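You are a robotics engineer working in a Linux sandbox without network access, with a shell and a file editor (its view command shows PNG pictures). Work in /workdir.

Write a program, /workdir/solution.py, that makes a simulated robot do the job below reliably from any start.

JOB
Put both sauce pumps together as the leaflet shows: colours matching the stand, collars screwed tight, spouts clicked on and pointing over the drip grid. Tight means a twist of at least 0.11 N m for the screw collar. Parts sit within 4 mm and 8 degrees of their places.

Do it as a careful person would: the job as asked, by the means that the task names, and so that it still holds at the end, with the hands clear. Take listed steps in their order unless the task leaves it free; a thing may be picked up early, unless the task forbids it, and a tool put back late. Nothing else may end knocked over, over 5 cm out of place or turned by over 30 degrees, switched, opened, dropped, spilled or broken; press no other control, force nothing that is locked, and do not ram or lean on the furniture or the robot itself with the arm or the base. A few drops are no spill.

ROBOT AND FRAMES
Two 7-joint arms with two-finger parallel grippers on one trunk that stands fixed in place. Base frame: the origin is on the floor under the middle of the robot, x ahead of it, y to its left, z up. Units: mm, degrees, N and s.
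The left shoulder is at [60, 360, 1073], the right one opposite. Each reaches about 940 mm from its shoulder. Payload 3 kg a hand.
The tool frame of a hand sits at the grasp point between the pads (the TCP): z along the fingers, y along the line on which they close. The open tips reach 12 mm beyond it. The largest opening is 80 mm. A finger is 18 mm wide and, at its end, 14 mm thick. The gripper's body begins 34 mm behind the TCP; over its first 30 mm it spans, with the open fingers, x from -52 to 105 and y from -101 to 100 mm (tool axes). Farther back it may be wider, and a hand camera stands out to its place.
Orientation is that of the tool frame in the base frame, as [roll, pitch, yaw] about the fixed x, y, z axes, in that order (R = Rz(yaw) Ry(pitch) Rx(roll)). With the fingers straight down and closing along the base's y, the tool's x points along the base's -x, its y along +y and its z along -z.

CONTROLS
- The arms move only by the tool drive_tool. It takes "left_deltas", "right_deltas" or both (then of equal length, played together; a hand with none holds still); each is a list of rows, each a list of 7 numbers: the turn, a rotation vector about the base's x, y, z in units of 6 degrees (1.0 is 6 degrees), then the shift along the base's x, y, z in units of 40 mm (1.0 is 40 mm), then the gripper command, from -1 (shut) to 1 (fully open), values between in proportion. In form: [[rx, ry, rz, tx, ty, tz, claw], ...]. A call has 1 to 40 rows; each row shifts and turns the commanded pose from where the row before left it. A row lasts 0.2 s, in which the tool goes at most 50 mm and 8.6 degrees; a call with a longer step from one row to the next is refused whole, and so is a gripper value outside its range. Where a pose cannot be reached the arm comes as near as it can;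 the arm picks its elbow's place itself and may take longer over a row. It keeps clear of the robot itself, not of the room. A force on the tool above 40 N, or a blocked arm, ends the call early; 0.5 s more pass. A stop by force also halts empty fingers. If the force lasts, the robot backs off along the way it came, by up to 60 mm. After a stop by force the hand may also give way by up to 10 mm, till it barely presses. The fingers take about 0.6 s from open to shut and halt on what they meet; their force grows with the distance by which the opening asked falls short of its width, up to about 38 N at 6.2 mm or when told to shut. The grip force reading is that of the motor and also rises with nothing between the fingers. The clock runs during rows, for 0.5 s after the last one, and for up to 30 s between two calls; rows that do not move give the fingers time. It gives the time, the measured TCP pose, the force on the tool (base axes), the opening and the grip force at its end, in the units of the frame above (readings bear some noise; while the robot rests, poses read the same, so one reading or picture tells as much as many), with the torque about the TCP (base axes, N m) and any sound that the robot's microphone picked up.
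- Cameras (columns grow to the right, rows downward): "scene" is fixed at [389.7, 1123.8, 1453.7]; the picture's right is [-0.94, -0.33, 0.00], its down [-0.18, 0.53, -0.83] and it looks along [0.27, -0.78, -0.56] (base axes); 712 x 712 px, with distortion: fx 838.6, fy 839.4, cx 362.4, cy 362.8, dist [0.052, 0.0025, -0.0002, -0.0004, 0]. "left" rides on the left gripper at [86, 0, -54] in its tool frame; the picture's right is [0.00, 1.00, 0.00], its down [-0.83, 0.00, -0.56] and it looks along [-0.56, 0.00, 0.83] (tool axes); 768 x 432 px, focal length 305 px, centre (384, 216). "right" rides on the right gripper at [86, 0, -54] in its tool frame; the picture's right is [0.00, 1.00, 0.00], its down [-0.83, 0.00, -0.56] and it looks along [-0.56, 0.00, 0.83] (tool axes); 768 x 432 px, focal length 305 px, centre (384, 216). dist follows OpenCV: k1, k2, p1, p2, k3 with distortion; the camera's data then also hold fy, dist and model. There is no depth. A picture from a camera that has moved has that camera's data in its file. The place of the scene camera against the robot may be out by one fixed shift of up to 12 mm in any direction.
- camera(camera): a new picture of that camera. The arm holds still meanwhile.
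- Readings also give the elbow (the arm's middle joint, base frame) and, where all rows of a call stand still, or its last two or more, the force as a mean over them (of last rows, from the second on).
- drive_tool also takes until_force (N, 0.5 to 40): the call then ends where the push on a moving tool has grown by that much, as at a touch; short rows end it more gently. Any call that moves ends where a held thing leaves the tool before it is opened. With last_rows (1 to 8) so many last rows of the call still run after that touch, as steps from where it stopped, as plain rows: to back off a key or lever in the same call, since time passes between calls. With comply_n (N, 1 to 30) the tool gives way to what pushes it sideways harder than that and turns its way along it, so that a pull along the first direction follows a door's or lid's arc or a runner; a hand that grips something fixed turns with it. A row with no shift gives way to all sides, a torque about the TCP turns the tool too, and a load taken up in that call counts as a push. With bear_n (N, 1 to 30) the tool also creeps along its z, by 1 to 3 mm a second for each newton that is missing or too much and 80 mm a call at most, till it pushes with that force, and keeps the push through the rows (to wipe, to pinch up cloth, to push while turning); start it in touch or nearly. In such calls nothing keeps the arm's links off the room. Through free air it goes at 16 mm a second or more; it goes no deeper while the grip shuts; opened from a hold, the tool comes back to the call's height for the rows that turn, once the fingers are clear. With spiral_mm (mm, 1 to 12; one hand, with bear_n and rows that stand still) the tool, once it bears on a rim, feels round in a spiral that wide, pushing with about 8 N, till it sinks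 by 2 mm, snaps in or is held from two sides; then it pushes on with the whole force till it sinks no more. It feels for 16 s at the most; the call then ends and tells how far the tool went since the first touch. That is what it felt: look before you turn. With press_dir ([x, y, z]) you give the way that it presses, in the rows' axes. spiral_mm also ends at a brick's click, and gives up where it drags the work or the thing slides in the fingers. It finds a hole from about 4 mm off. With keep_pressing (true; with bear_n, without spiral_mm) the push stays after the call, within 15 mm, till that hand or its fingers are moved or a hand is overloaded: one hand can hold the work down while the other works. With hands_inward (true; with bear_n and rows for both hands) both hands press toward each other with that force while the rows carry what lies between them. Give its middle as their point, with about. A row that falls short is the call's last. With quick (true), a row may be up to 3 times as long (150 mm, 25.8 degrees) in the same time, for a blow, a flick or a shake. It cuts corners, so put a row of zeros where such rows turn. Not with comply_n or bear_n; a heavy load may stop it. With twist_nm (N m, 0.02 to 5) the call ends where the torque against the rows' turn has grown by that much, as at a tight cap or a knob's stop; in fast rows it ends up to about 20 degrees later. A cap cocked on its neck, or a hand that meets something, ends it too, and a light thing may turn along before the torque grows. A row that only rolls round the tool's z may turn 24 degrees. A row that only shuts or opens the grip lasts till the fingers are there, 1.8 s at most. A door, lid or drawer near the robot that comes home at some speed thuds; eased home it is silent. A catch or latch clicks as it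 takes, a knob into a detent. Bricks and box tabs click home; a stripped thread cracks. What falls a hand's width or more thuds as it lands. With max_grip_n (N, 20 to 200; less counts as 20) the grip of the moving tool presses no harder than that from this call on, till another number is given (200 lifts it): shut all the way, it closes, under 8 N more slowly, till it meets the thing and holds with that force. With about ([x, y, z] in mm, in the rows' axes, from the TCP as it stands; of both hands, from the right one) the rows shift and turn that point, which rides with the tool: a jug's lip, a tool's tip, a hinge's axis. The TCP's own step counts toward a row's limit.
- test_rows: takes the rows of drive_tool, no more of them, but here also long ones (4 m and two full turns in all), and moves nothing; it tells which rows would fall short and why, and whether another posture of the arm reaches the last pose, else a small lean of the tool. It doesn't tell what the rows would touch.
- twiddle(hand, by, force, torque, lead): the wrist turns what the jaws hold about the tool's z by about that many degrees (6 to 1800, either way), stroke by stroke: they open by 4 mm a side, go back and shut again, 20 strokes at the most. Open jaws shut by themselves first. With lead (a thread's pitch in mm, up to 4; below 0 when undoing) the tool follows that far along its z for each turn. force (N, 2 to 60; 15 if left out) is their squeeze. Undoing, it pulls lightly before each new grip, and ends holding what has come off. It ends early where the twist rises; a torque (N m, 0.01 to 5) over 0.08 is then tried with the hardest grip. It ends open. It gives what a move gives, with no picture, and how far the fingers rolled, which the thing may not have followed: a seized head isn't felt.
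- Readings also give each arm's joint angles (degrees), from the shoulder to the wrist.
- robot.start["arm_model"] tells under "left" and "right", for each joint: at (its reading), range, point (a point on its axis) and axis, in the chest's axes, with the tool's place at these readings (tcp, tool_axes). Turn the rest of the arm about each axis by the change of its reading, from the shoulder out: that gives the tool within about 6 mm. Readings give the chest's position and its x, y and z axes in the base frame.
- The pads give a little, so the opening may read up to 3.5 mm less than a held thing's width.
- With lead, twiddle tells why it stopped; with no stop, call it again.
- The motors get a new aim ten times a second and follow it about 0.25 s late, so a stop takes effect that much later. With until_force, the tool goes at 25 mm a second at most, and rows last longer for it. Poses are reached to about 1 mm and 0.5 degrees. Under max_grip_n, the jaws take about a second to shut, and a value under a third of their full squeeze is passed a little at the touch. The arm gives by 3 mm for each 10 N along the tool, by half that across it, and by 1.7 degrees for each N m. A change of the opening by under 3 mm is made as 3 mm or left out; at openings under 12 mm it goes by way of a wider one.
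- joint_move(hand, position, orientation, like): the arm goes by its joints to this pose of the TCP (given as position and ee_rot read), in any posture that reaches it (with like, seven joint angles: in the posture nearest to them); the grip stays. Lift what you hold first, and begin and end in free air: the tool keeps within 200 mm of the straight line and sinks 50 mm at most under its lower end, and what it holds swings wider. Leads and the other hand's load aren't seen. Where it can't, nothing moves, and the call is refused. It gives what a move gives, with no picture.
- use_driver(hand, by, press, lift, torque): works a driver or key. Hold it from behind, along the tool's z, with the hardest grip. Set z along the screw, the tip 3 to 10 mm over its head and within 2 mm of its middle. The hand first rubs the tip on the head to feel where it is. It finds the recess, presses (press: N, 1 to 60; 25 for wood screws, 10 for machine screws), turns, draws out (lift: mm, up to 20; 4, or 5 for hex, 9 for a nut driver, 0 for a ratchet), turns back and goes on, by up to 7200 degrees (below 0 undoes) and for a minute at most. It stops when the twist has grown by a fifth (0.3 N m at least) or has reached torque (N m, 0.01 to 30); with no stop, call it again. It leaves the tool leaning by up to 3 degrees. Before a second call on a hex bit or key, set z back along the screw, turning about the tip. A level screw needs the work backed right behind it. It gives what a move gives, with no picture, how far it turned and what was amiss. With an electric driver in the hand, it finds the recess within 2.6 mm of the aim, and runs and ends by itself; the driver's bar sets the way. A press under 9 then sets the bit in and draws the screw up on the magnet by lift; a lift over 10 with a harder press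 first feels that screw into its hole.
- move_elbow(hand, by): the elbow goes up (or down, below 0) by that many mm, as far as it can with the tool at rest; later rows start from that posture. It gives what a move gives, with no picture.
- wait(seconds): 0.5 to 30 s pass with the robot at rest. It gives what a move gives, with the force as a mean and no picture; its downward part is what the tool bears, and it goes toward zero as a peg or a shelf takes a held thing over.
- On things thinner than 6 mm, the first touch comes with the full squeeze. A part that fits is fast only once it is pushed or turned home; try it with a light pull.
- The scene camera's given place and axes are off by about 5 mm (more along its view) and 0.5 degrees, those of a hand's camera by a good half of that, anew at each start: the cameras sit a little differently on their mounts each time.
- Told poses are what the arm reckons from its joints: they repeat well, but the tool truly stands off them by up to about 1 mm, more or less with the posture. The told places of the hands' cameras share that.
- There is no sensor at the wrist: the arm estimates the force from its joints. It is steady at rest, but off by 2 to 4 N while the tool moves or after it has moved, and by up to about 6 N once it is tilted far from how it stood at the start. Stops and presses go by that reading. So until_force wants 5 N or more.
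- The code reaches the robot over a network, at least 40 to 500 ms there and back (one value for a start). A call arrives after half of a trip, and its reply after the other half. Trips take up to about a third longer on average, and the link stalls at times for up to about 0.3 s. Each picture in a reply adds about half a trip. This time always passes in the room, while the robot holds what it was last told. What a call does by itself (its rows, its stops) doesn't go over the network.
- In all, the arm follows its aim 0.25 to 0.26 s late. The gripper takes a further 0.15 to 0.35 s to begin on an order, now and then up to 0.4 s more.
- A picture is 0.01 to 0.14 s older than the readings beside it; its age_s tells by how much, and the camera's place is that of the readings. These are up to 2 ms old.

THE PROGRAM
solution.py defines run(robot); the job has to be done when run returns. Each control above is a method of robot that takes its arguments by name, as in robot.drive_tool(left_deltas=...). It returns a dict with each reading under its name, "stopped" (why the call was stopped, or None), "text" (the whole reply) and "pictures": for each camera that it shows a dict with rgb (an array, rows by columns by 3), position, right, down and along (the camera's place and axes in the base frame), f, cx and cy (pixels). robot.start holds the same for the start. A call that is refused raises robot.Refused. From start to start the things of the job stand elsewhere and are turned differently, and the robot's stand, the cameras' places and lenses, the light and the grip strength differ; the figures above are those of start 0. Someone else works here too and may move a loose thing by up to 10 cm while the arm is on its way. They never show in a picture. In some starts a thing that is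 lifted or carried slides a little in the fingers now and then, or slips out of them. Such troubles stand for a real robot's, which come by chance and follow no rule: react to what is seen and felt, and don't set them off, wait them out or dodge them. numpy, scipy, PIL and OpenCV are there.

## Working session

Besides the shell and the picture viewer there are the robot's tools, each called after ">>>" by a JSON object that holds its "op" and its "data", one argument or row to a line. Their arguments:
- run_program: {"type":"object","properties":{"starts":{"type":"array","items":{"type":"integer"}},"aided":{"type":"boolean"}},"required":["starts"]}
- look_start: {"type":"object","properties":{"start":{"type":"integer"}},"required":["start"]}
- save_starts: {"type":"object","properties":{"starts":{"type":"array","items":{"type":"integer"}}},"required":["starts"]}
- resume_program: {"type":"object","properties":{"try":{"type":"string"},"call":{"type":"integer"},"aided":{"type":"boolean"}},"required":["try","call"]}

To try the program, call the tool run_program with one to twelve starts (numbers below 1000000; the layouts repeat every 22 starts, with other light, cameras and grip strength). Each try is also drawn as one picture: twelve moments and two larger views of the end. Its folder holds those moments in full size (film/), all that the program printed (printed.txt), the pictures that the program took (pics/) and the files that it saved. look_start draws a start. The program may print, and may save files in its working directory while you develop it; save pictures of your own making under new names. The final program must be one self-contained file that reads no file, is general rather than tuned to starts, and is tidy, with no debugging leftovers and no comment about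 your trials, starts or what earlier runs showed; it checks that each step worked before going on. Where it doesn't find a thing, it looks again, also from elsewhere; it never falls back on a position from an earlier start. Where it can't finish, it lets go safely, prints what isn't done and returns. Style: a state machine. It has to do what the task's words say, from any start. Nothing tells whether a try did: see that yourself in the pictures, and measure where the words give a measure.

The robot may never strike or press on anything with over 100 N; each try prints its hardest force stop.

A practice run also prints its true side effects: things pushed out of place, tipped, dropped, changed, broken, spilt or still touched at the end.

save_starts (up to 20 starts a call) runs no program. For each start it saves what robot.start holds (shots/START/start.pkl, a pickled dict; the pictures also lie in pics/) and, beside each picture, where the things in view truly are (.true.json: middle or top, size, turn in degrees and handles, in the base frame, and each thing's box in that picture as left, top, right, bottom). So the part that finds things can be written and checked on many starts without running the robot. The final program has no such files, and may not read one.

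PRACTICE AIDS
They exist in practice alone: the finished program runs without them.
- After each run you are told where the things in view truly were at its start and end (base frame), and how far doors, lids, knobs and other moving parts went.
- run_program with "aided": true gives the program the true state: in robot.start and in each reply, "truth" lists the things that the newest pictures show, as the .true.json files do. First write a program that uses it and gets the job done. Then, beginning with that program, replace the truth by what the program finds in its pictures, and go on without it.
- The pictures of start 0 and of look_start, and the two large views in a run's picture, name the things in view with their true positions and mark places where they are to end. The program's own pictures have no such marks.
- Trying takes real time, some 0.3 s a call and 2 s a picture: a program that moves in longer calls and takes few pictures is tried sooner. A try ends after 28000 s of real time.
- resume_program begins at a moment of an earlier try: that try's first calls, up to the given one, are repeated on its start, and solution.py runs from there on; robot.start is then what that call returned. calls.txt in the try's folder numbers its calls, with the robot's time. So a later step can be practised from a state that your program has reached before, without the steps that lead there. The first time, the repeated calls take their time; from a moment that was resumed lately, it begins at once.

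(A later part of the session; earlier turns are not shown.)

View /workdir/tmp/m.png

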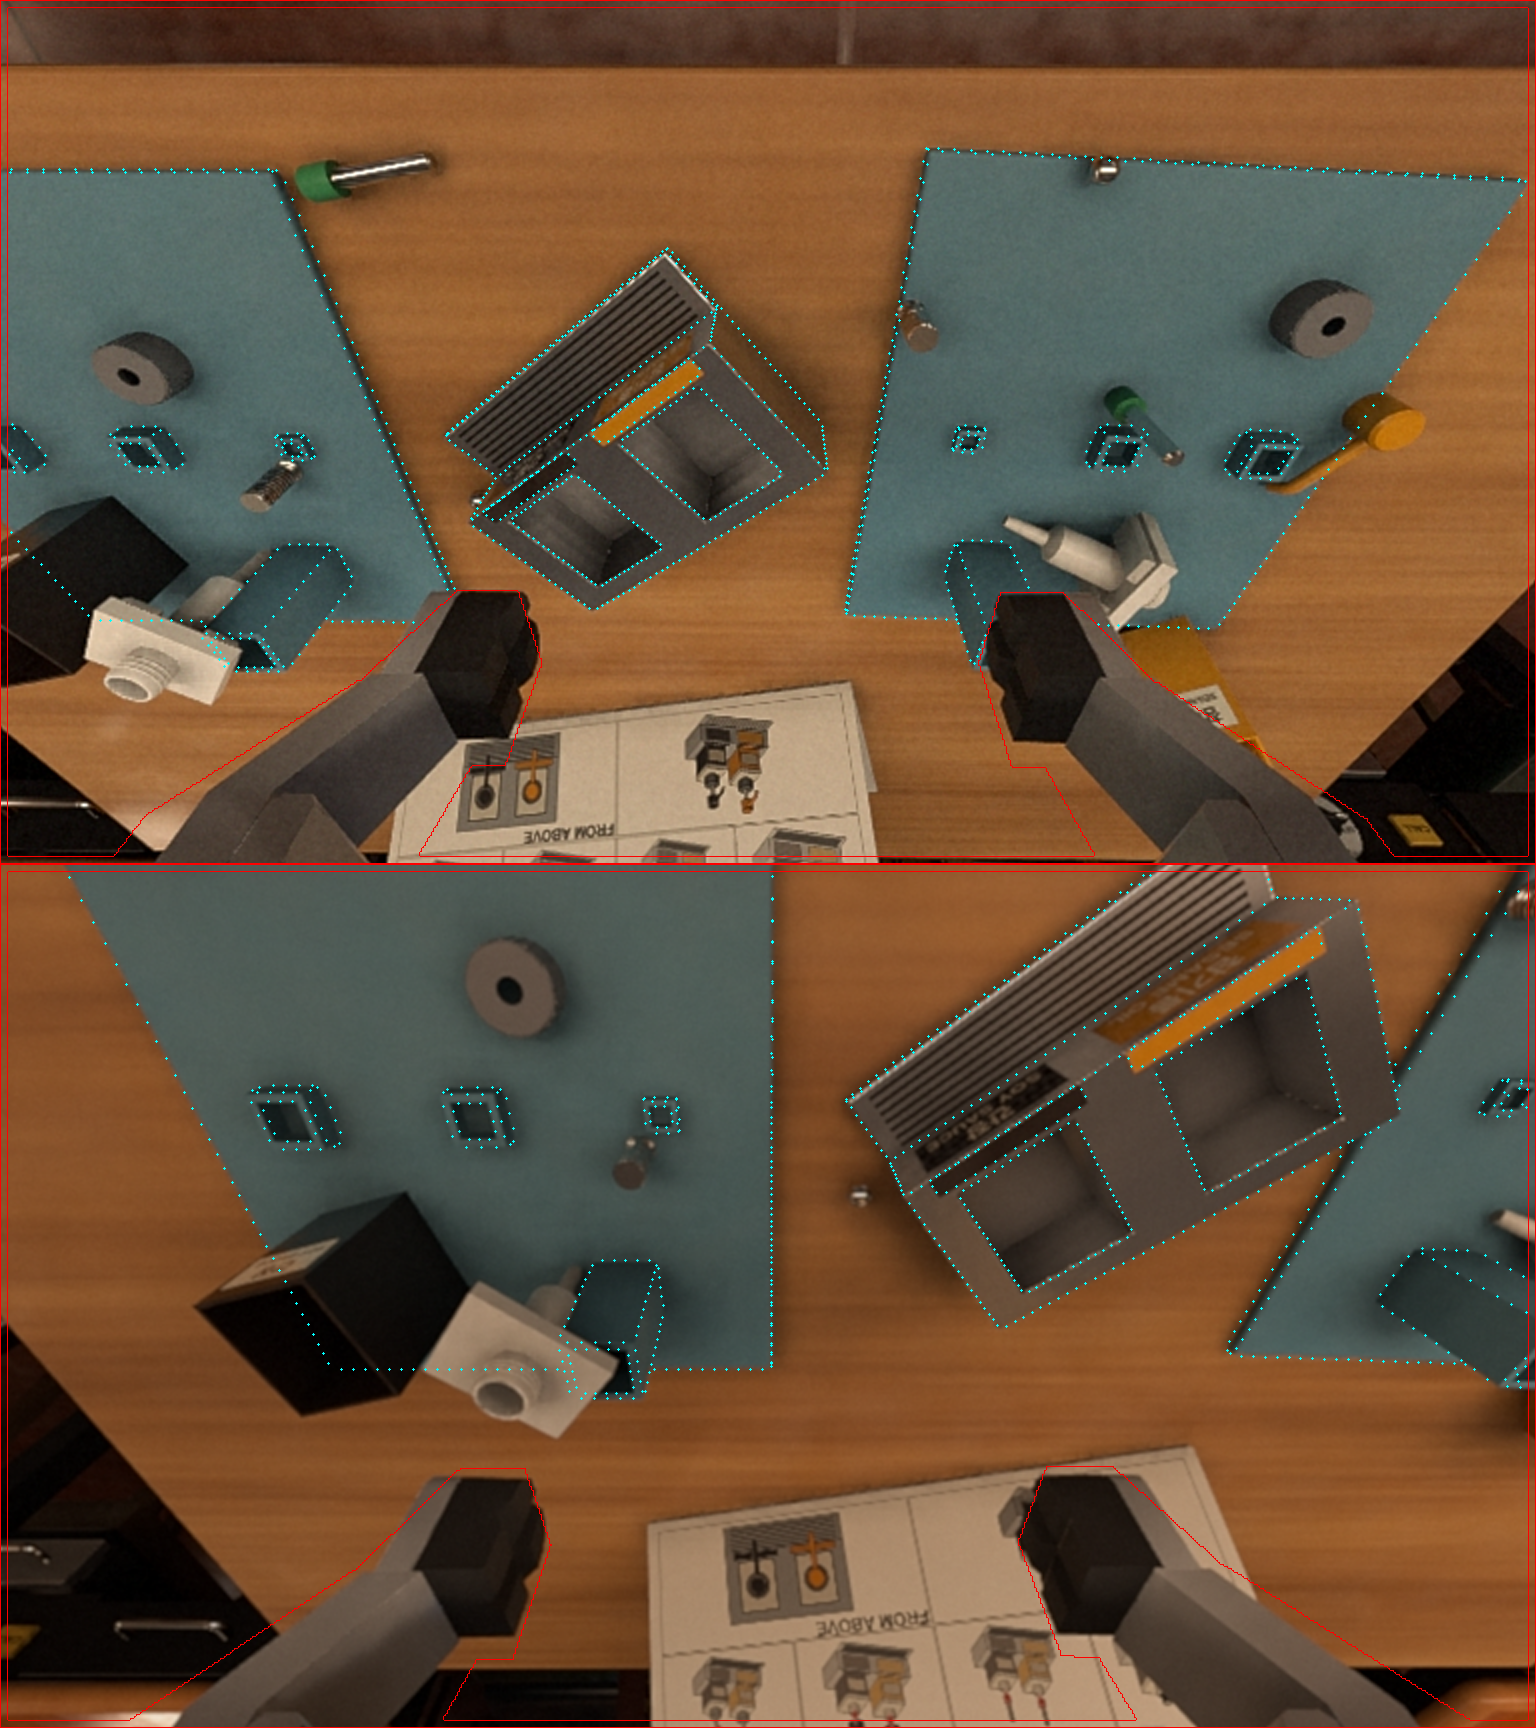

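```bash
cd /workdir && ls -la . src tmp runs | head -150
```

```text
.:
total 56
drwxr-xr-x  8 agent agent  4096 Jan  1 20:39 .
drwxr-xr-x 22 root  root   4096 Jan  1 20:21 ..
-rw-r--r--  1 agent agent  3667 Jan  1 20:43 devlib.py
drwxr-xr-x  2 agent agent  4096 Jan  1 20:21 pics
drwxr-xr-x 37 agent agent  4096 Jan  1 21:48 runs
drwxr-xr-x 28 agent agent  4096 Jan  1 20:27 shots
-rw-r--r--  1 agent agent 12916 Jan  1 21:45 solution.py
drwxr-xr-x  2 agent agent  4096 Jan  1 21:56 src
drwxr-xr-x  3 agent agent  4096 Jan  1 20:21 start0
drwxr-xr-x  2 agent agent  4096 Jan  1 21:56 tmp

runs:
total 148
drwxr-xr-x 37 agent agent 4096 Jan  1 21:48 .
drwxr-xr-x  8 agent agent 4096 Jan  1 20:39 ..
drwxr-xr-x  4 agent agent 4096 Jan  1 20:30 003_start0
drwxr-xr-x  4 agent agent 4096 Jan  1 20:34 004_start0
drwxr-xr-x  4 agent agent 4096 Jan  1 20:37 005_start0
drwxr-xr-x  4 agent agent 4096 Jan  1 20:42 006_start0
drwxr-xr-x  4 agent agent 4096 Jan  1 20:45 007_start0
drwxr-xr-x  4 agent agent 4096 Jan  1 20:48 008_start0
drwxr-xr-x  4 agent agent 4096 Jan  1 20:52 009_start0
drwxr-xr-x  4 agent agent 4096 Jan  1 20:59 010_start0
drwxr-xr-x  4 agent agent 4096 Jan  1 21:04 011_start0
drwxr-xr-x  4 agent agent 4096 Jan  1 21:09 012_start0
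drwxr-xr-x  4 agent agent 4096 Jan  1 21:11 013_start0
drwxr-xr-x  4 agent agent 4096 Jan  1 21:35 014_start0
drwxr-xr-x  4 agent agent 4096 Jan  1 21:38 015_start0
drwxr-xr-x  4 agent agent 4096 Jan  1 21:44 016_start100
drwxr-xr-x  4 agent agent 4096 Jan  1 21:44 016_start101
drwxr-xr-x  4 agent agent 4096 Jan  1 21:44 016_start102
drwxr-xr-x  4 agent agent 4096 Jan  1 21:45 016_start103
drwxr-xr-x  4 agent agent 4096 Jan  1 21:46 017_start104
drwxr-xr-x  4 agent agent 4096 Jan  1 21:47 017_start105
drwxr-xr-x  4 agent agent 4096 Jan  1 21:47 017_start106
drwxr-xr-x  4 agent agent 4096 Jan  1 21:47 017_start107
drwxr-xr-x  4 agent agent 4096 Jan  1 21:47 017_start108
drwxr-xr-x  4 agent agent 4096 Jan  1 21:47 017_start109
drwxr-xr-x  4 agent agent 4096 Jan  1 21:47 017_start110
drwxr-xr-x  4 agent agent 4096 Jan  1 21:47 017_start111
drwxr-xr-x  4 agent agent 4096 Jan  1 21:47 017_start112
drwxr-xr-x  4 agent agent 4096 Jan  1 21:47 017_start113
drwxr-xr-x  4 agent agent 4096 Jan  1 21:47 017_start114
drwxr-xr-x  4 agent agent 4096 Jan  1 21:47 017_start115
drwxr-xr-x  4 agent agent 4096 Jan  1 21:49 018_start116
drwxr-xr-x  4 agent agent 4096 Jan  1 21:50 018_start117
drwxr-xr-x  4 agent agent 4096 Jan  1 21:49 018_start118
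drwxr-xr-x  4 agent agent 4096 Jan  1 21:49 018_start119
drwxr-xr-x  4 agent agent 4096 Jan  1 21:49 018_start120
drwxr-xr-x  4 agent agent 4096 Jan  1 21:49 018_start121

src:
total 40
drwxr-xr-x 2 agent agent 4096 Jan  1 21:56 .
drwxr-xr-x 8 agent agent 4096 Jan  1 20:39 ..
-rw-r--r-- 1 agent agent  237 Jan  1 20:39 a_head.py
-rw-r--r-- 1 agent agent 7659 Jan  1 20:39 b_geometry.py
-rw-r--r-- 1 agent agent 2024 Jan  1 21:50 c_shapes.py
-rw-r--r-- 1 agent agent 3896 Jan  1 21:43 d_kinematics.py
-rw-r--r-- 1 agent agent 9952 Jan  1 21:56 e_views.py

tmp:
total 22936
drwxr-xr-x 2 agent agent    4096 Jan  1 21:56 .
drwxr-xr-x 8 agent agent    4096 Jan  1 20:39 ..
-rw-r--r-- 1 agent agent 1313474 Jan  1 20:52 a.png
-rw-r--r-- 1 agent agent 2269271 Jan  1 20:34 b.png
-rw-r--r-- 1 agent agent    1201 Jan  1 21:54 cls.py
-rw-r--r-- 1 agent agent 7215472 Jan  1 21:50 col.pkl
-rw-r--r-- 1 agent agent    2752 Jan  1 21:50 col.py
-rw-r--r-- 1 agent agent    1297 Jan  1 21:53 col2.py
-rw-r--r-- 1 agent agent    4981 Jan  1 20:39 dims.pkl
-rw-r--r-- 1 agent agent    5689 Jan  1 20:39 dims.py
-rw-r--r-- 1 agent agent    2509 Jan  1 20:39 dims2.py
-rw-r--r-- 1 agent agent    1745 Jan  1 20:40 dims3.py
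-rw-r--r-- 1 agent agent     904 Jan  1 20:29 e1.py
-rw-r--r-- 1 agent agent     949 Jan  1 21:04 e10.py
-rw-r--r-- 1 agent agent     736 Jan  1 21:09 e11.py
-rw-r--r-- 1 agent agent     989 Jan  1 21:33 e12.py
-rw-r--r-- 1 agent agent     925 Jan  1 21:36 e13.py
-rw-r--r-- 1 agent agent    1636 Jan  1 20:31 e2.py
-rw-r--r-- 1 agent agent    1043 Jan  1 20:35 e3.py
-rw-r--r-- 1 agent agent    1844 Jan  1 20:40 e4.py
-rw-r--r-- 1 agent agent    1368 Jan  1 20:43 e5.py
-rw-r--r-- 1 agent agent     424 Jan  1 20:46 e6.py
-rw-r--r-- 1 agent agent    2104 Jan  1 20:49 e7.py
-rw-r--r-- 1 agent agent    1316 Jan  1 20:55 e8.py
-rw-r--r-- 1 agent agent     403 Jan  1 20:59 e9.py
-rw-r--r-- 1 agent agent     869 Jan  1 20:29 k.py
-rw-r--r-- 1 agent agent 1398419 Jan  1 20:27 leaf.png
-rw-r--r-- 1 agent agent 2850216 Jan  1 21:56 m.png
-rw-r--r-- 1 agent agent 2536290 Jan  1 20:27 m0.png
-rw-r--r-- 1 agent agent 2937360 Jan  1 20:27 m1.png
-rw-r--r-- 1 agent agent 2817057 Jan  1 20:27 m2.png
-rw-r--r-- 1 agent agent     622 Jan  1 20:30 mont.py
-rw-r--r-- 1 agent agent    1124 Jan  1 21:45 s1.py
-rw-r--r-- 1 agent agent     356 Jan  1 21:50 sv.py
-rw-r--r-- 1 agent agent    2330 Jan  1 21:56 t1.py
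-rw-r--r-- 1 agent agent    1060 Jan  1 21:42 tk.py
-rw-r--r-- 1 agent agent     474 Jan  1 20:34 tri.py
-rw-r--r-- 1 agent agent     879 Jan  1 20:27 truth.py
```

```bash
cd /workdir && cat src/a_head.py src/b_geometry.py src/c_shapes.py src/d_kinematics.py
```

```text
"""Assembles two sauce pumps on their stand with a two-armed robot."""
import itertools

import cv2
import numpy as np
from scipy import ndimage
from scipy.spatial.transform import Rotation

X, Y, Z = np.eye(3)
HANDS = ("left", "right")


# --------------------------------------------------------------------------
# Poses and convex solids
# --------------------------------------------------------------------------

def unit(v):
    v = np.asarray(v, float)
    return v / np.maximum(np.linalg.norm(v, axis=-1, keepdims=True), 1e-12)


def turn(axis, degrees):
    return Rotation.from_rotvec(np.asarray(axis, float) * degrees, degrees=True).as_matrix()


def rotation_vector(matrix):
    return Rotation.from_matrix(matrix).as_rotvec(degrees=True)


def angle_between(a, b):
    return float(np.degrees(np.arccos(np.clip(unit(a) @ unit(b), -1, 1))))


def align(a, b):
    """The smallest rotation that takes direction a to direction b."""
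    return turn(unit(np.cross(a, b)), angle_between(a, b))


def heading(v):
    return float(np.degrees(np.arctan2(v[1], v[0])))


def wrap(degrees):
    return (degrees + 180) % 360 - 180


def across(axis):
    u = unit(np.cross(axis, X if abs(axis[0]) < 0.9 else Y))
    return u, np.cross(axis, u)


class Pose:
    def __init__(self, position=(0, 0, 0), rotation=np.eye(3)):
        self.p = np.array(position, float)
        self.R = np.array(rotation, float)

    def __matmul__(self, other):
        return Pose(self(other.p), self.R @ other.R)

    def __call__(self, points):
        return np.asarray(points, float) @ self.R.T + self.p

    def local(self, points):
        return (np.asarray(points, float) - self.p) @ self.R

    def inverse(self):
        return Pose(-self.R.T @ self.p, self.R.T)

    def shifted(self, shift):
        return Pose(self.p + shift, self.R)

    def turned(self, rotation, about):
        return Pose(about + rotation @ (self.p - about), rotation @ self.R)

    @property
    def axis(self):
        return self.R[:, 2]


def line(a, b, step):
    """Evenly spaced samples of a straight edge: rows of point and tangent."""
    a, b = np.asarray(a, float), np.asarray(b, float)
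    count = max(2, round(np.linalg.norm(b - a) / step + 0.01))
    share = (np.arange(count)[:, None] + 0.75) / (count + 0.5)
    return np.hstack([a + share * (b - a), np.tile(unit(b - a), (count, 1))])


def polygon(corners, step):
    return np.vstack([line(a, b, step) for a, b in zip(corners, np.roll(corners, -1, 0))])


def rectangle(x, y, z, step):
    return polygon([(x[0], y[0], z), (x[1], y[0], z), (x[1], y[1], z), (x[0], y[1], z)], step)


def circle(centre, axis, radius, step):
    u, v = across(axis)
    angles = np.linspace(0, 2 * np.pi, max(10, round(2 * np.pi * radius / step)), endpoint=False)[:, None]
    return np.hstack([centre + radius * (np.cos(angles) * u + np.sin(angles) * v),
                      np.cos(angles) * v - np.sin(angles) * u])


class Solid:
    """A convex body, bounded by the planes normals . p <= offsets."""

    def __init__(self, normals, corners):
        self.normals = unit(normals)
        self.corners = np.asarray(corners, float)
        self.offsets = (self.corners @ self.normals.T).max(0)

    def distance(self, points):
        return (points @ self.normals.T - self.offsets).max(-1)

    def hides(self, eye, points, grow):
        room = self.offsets + grow - self.normals @ eye
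        rate = (points - eye) @ self.normals.T
        share = room / np.where(np.abs(rate) < 1e-9, 1e-9, rate)
        enter = np.where(rate < -1e-9, share, 0).max(1)
        leave = np.where(rate >= -1e-9, share, 1).min(1)
        return np.maximum(enter, 0) < np.minimum(leave, 1)

    def edges(self, step):
        return np.zeros((0, 6))

    def limbs(self, eye, step):
        """The outlines of curved faces, which depend on the eye's place."""
        return np.zeros((0, 6))


class Box(Solid):
    def __init__(self, x, y, z):
        self.spans = x, y, z
        super().__init__(np.vstack([np.eye(3), -np.eye(3)]), list(itertools.product(x, y, z)))

    def edges(self, step):
        x, y, z = self.spans
        return np.vstack([rectangle(x, y, level, step) for level in z]
                         + [line((a, b, z[0]), (a, b, z[1]), step) for a in x for b in y])


class Round(Solid):
    """A cylinder or the frustum of a cone, between two points or two heights."""

    def __init__(self, start, end, radius, end_radius=None, rims=(0, 1)):
        self.ends = [np.array(e, float) if np.ndim(e) else e * Z for e in (start, end)]
        self.radii = radius, radius if end_radius is None else end_radius
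        self.rims = rims
        self.axis = unit(self.ends[1] - self.ends[0])
        self.slope = (self.radii[0] - self.radii[1]) / np.linalg.norm(self.ends[1] - self.ends[0])
        u, v = across(self.axis)
        angles = np.radians(np.arange(0, 360, 11.25))[:, None]
        spokes = np.cos(angles) * u + np.sin(angles) * v
        super().__init__(np.vstack([spokes[1::2] + self.slope * self.axis, self.axis, -self.axis]),
                         np.vstack([e + r * spokes[::2] for e, r in zip(self.ends, self.radii)]))

    def edges(self, step):
        return np.vstack([np.zeros((0, 6))]
                         + [circle(self.ends[i], self.axis, self.radii[i], step) for i in self.rims])

    def limbs(self, eye, step):
        offset = eye - self.ends[0]
        height = offset @ self.axis
        radial = offset - height * self.axis
        cosine = (self.radii[0] - self.slope * height) / max(np.linalg.norm(radial), 1e-6)
        if abs(cosine) >= 1:
            return np.zeros((0, 6))
        u = unit(radial)
        v = np.cross(self.axis, u) * np.sqrt(1 - cosine ** 2)
        return np.vstack([line(self.ends[0] + self.radii[0] * s, self.ends[1] + self.radii[1] * s, step)
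                          for s in (cosine * u + v, cosine * u - v)])


class Sphere(Solid):
    def __init__(self, centre, radius):
        self.centre, self.radius = np.array(centre, float), radius
        spokes = unit([s for s in itertools.product((-1, 0, 1), repeat=3) if any(s)])
        super().__init__(spokes, self.centre + radius * spokes)
        self.offsets -= 0.12 * radius

    def distance(self, points):
        return np.linalg.norm(points - self.centre, axis=-1) - self.radius

    def limbs(self, eye, step):
        sine = self.radius / np.linalg.norm(eye - self.centre)
        toward = unit(eye - self.centre)
        return circle(self.centre + self.radius * sine * toward, toward,
                      self.radius * np.sqrt(1 - sine ** 2), step)


class Shape:
    """A thing's solids, and the further edges (marks) that show on their faces."""

    def __init__(self, solids, step, marks=(), plain=()):
        self.solids = list(solids) + list(plain)
        self.outlined = list(solids)
        self.step = step
        self.edges = np.vstack([s.edges(step) for s in solids] + list(marks))
        self.corners = np.vstack([s.corners for s in self.solids])
        self.middle = (self.corners.min(0) + self.corners.max(0)) / 2
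        self.radius = np.linalg.norm(self.corners - self.middle, axis=1).max()

    def distance(self, points):
        return np.min([s.distance(points) for s in self.solids], 0)

    def hides(self, eye, points, grow):
        rays = unit(points - eye)
        near = np.linalg.norm(np.cross(rays, self.middle - eye), axis=1) < self.radius + 2 * abs(grow)
        hidden = np.zeros(len(points), bool)
        if near.any():
            hidden[near] = np.any([s.hides(eye, points[near], grow) for s in self.solids], 0)
        return hidden

    def outline(self, eye):
        """The edge samples that an eye (in the thing's frame) can see."""
        samples = np.vstack([self.edges] + [s.limbs(eye, self.step) for s in self.outlined])
        return samples[~self.hides(eye, samples[:, :3], -0.12)]


# --------------------------------------------------------------------------
# The things' shapes (mm; the origin is at the foot, z runs up the axis)
# --------------------------------------------------------------------------

TABLE = 740.0
MAT = TABLE + 8
POCKET_X, POCKET_Y = 46.0, 20.0
HOLDERS = ((100, 60, 18.5, 14.5, 84), (-5, 90, 8, 5.25, 14), (-5, 0, 13, 9, 20), (-5, -90, 14, 10, 20))


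def span(half, middle=0):
    return middle - half, middle + half


def rack_shape(side):
    holders = [Box(span(outer, x), span(outer, side * y), (8, top)) for x, y, outer, _, top in HOLDERS]
    mouths = [rectangle(span(inner, x), span(inner, side * y), top, 6) for x, y, _, inner, top in HOLDERS]
    return Shape([Box(span(165), span(145), (0, 8))] + holders, 8, mouths)


RACKS = {side: rack_shape(side) for side in (1, -1)}
STAND = Shape([Box(span(95), (-30, 70), (0, 50)), Box(span(95), (-70, -30), (0, 6))], 5,
              [rectangle(span(28.75, x), span(36, POCKET_Y), 50, 4) for x in span(POCKET_X)]
              + [rectangle(span(36, x), (-30, -20), 50.01, 5) for x in span(POCKET_X)])
JAR = Shape([Box(span(28), span(35), (0, 90))], 4, [rectangle(span(25.7), span(32.7), 90, 4)])
BARREL = Shape([Round(0, 28, 4.5), Round(28, 34, 4.5, 13.2, rims=(1,)), Round(34, 74.4, 13.2, rims=()),
                Box(span(28), span(35), (78.4, 88)), Round(88, 106, 13, rims=(1,))], 2.5,
               [circle(106 * Z, Z, 9.7, 2.5)], plain=[Box(span(25), span(32), (74.4, 78.4))])
BALL = Shape([Sphere((0, 0, 7), 7)], 1.5)
SPRING = Shape([Round(0, 34, 7.6)], 1.5)
PLUNGER = Shape([Round(0, 16, 8.3), Round(16, 61.7, 4.85, rims=()), Round(61.7, 63.5, 4.85, 3.6, rims=(1,))], 1.5)
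COLLAR = Shape([Round(0, 18.7, 18.3)], 2, [circle(18.7 * Z, Z, 4.8, 1.5), circle(0 * Z, Z, 14.5, 2)])
SPOUT = Shape([Round(0, 20.4, 14), Round(20.4, 22, 14, 12.5, rims=()),
               Round((0, -12, 15.8), (0, -58, 15.8), 3.75, rims=()),
               Round((0, -58, 15.8), (0, -64, 6.7), 3.75, rims=(1,))], 2, [circle(0 * Z, Z, 5, 1.5)])


# --------------------------------------------------------------------------
# The arms' kinematics
# --------------------------------------------------------------------------

SHOULDERS = {"left": np.array([60.0, 360, 1073]), "right": np.array([60.0, -360, 1073])}
JOINT_SIGNS = {"left": np.array([-1, 1, -1, 1, -1, 1, -1]), "right": np.ones(7)}
JOINT_RANGES = np.array([(-164, 164), (-99, 99), (-164, 164), (6, 174), (-164, 164), (-33, 179), (-209, 119)])
UPPER_ARM, FOREARM, WRIST = np.array([(82.5, 0, 316), (-82.5, 0, 384), (-88, 0, 207)])
LONGEST_STRETCH = 708.0
DOWN = np.diag([-1.0, 1, -1])


def turns(axis, radians):
    """A stack of rotations about the y (1) or the z (2) axis."""
    i, j = (axis + 1) % 3, (axis + 2) % 3
    out = np.zeros(np.shape(radians) + (3, 3))
    out[..., axis, axis] = 1
    out[..., i, i] = out[..., j, j] = np.cos(radians)
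    out[..., j, i] = np.sin(radians)
    out[..., i, j] = -out[..., j, i]
    return out


def forward(hand, joints):
    """Elbows, wrists, the wrists' hinge axes and the tool's places and rotations for rows of joint angles."""
    q = np.radians(joints * JOINT_SIGNS[hand]).T
    upper = turns(2, q[0]) @ turns(1, q[1]) @ turns(2, q[2])
    lower = upper @ turns(1, q[3])
    end = lower @ turns(2, q[4]) @ turns(1, q[5])
    elbow = SHOULDERS[hand] + upper @ UPPER_ARM
    wrist = elbow + lower @ FOREARM
    return elbow, wrist, end[..., 1], wrist + end @ WRIST, end @ turns(2, q[6])


def postures(hand, places, rotations):
    """For each tool pose the most comfortable joint angles and their strain (infinite if out of reach)."""
    rolls = np.radians(np.arange(-199, 110, 4.0)) * JOINT_SIGNS[hand][6]
    reach = np.einsum("nij,ni->nj", rotations, places - SHOULDERS[hand])
    wrist = np.einsum("kij,nj->nki", turns(2, rolls), reach) - WRIST
    stretch = np.linalg.norm(wrist, axis=2)
    a, b = np.linalg.norm(UPPER_ARM), np.linalg.norm(FOREARM)
    slant, bend = np.arctan2(UPPER_ARM[0], UPPER_ARM[2]), np.arctan2(FOREARM[0], FOREARM[2])
    q4 = slant - bend + np.arccos(np.clip((stretch ** 2 - a * a - b * b) / (2 * a * b), -1, 1))
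    side, ahead = a * np.sin(slant - q4) + FOREARM[0], a * np.cos(slant - q4) + FOREARM[2]
    pose, roll = np.nonzero((stretch < LONGEST_STRETCH) & (np.abs(wrist[..., 1]) < np.abs(side)))
    pose, roll = np.tile(pose, 2), np.tile(roll, 2)
    wrist, stretch, q4, side, ahead = (v[pose, roll] for v in (wrist, stretch, q4, side, ahead))
    q5 = np.arcsin(-wrist[:, 1] / side)
    q5[len(q5) // 2:] = np.pi - q5[len(q5) // 2:]
    q6 = np.arctan2(side * np.cos(q5), ahead) - np.arctan2(wrist[:, 0], wrist[:, 2])
    upper = rotations[pose] @ turns(2, -rolls[roll]) @ turns(1, -q6) @ turns(2, -q5) @ turns(1, -q4)
    flip = np.where(upper[:, 2, 0] > 0, -1, 1)
    joints = wrap(np.degrees(np.stack([np.arctan2(flip * upper[:, 1, 2], flip * upper[:, 0, 2]),
                                       flip * np.arccos(np.clip(upper[:, 2, 2], -1, 1)),
                                       np.arctan2(flip * upper[:, 2, 1], -flip * upper[:, 2, 0]),
                                       q4, q5, q6, q6], 1)))
    joints[:, 6] = np.degrees(rolls[roll])
    joints *= JOINT_SIGNS[hand]
    room = np.minimum(joints - JOINT_RANGES[:, 0], JOINT_RANGES[:, 1] - joints)
    strain = (4 * upper[:, 2, 1] ** 2 + (joints[:, 2] / 120) ** 2 + (joints[:, 4] / 90) ** 2
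              + (np.maximum(stretch - 670, 0) / 40) ** 2 + (np.maximum(28 - room, 0) ** 2).sum(1) / 500)
    strain[(room.min(1) < 8) | (upper[:, 2] @ UPPER_ARM < 0)] = np.inf
    order = np.argsort(-strain)
    best, least = np.zeros((len(places), 7)), np.full(len(places), np.inf)
    best[pose[order]], least[pose[order]] = joints[order], strain[order]
    return best, least


def posture(hand, pose):
    joints, strain = postures(hand, pose.p[None], pose.R[None])
    return joints[0] if np.isfinite(strain[0]) else None
```

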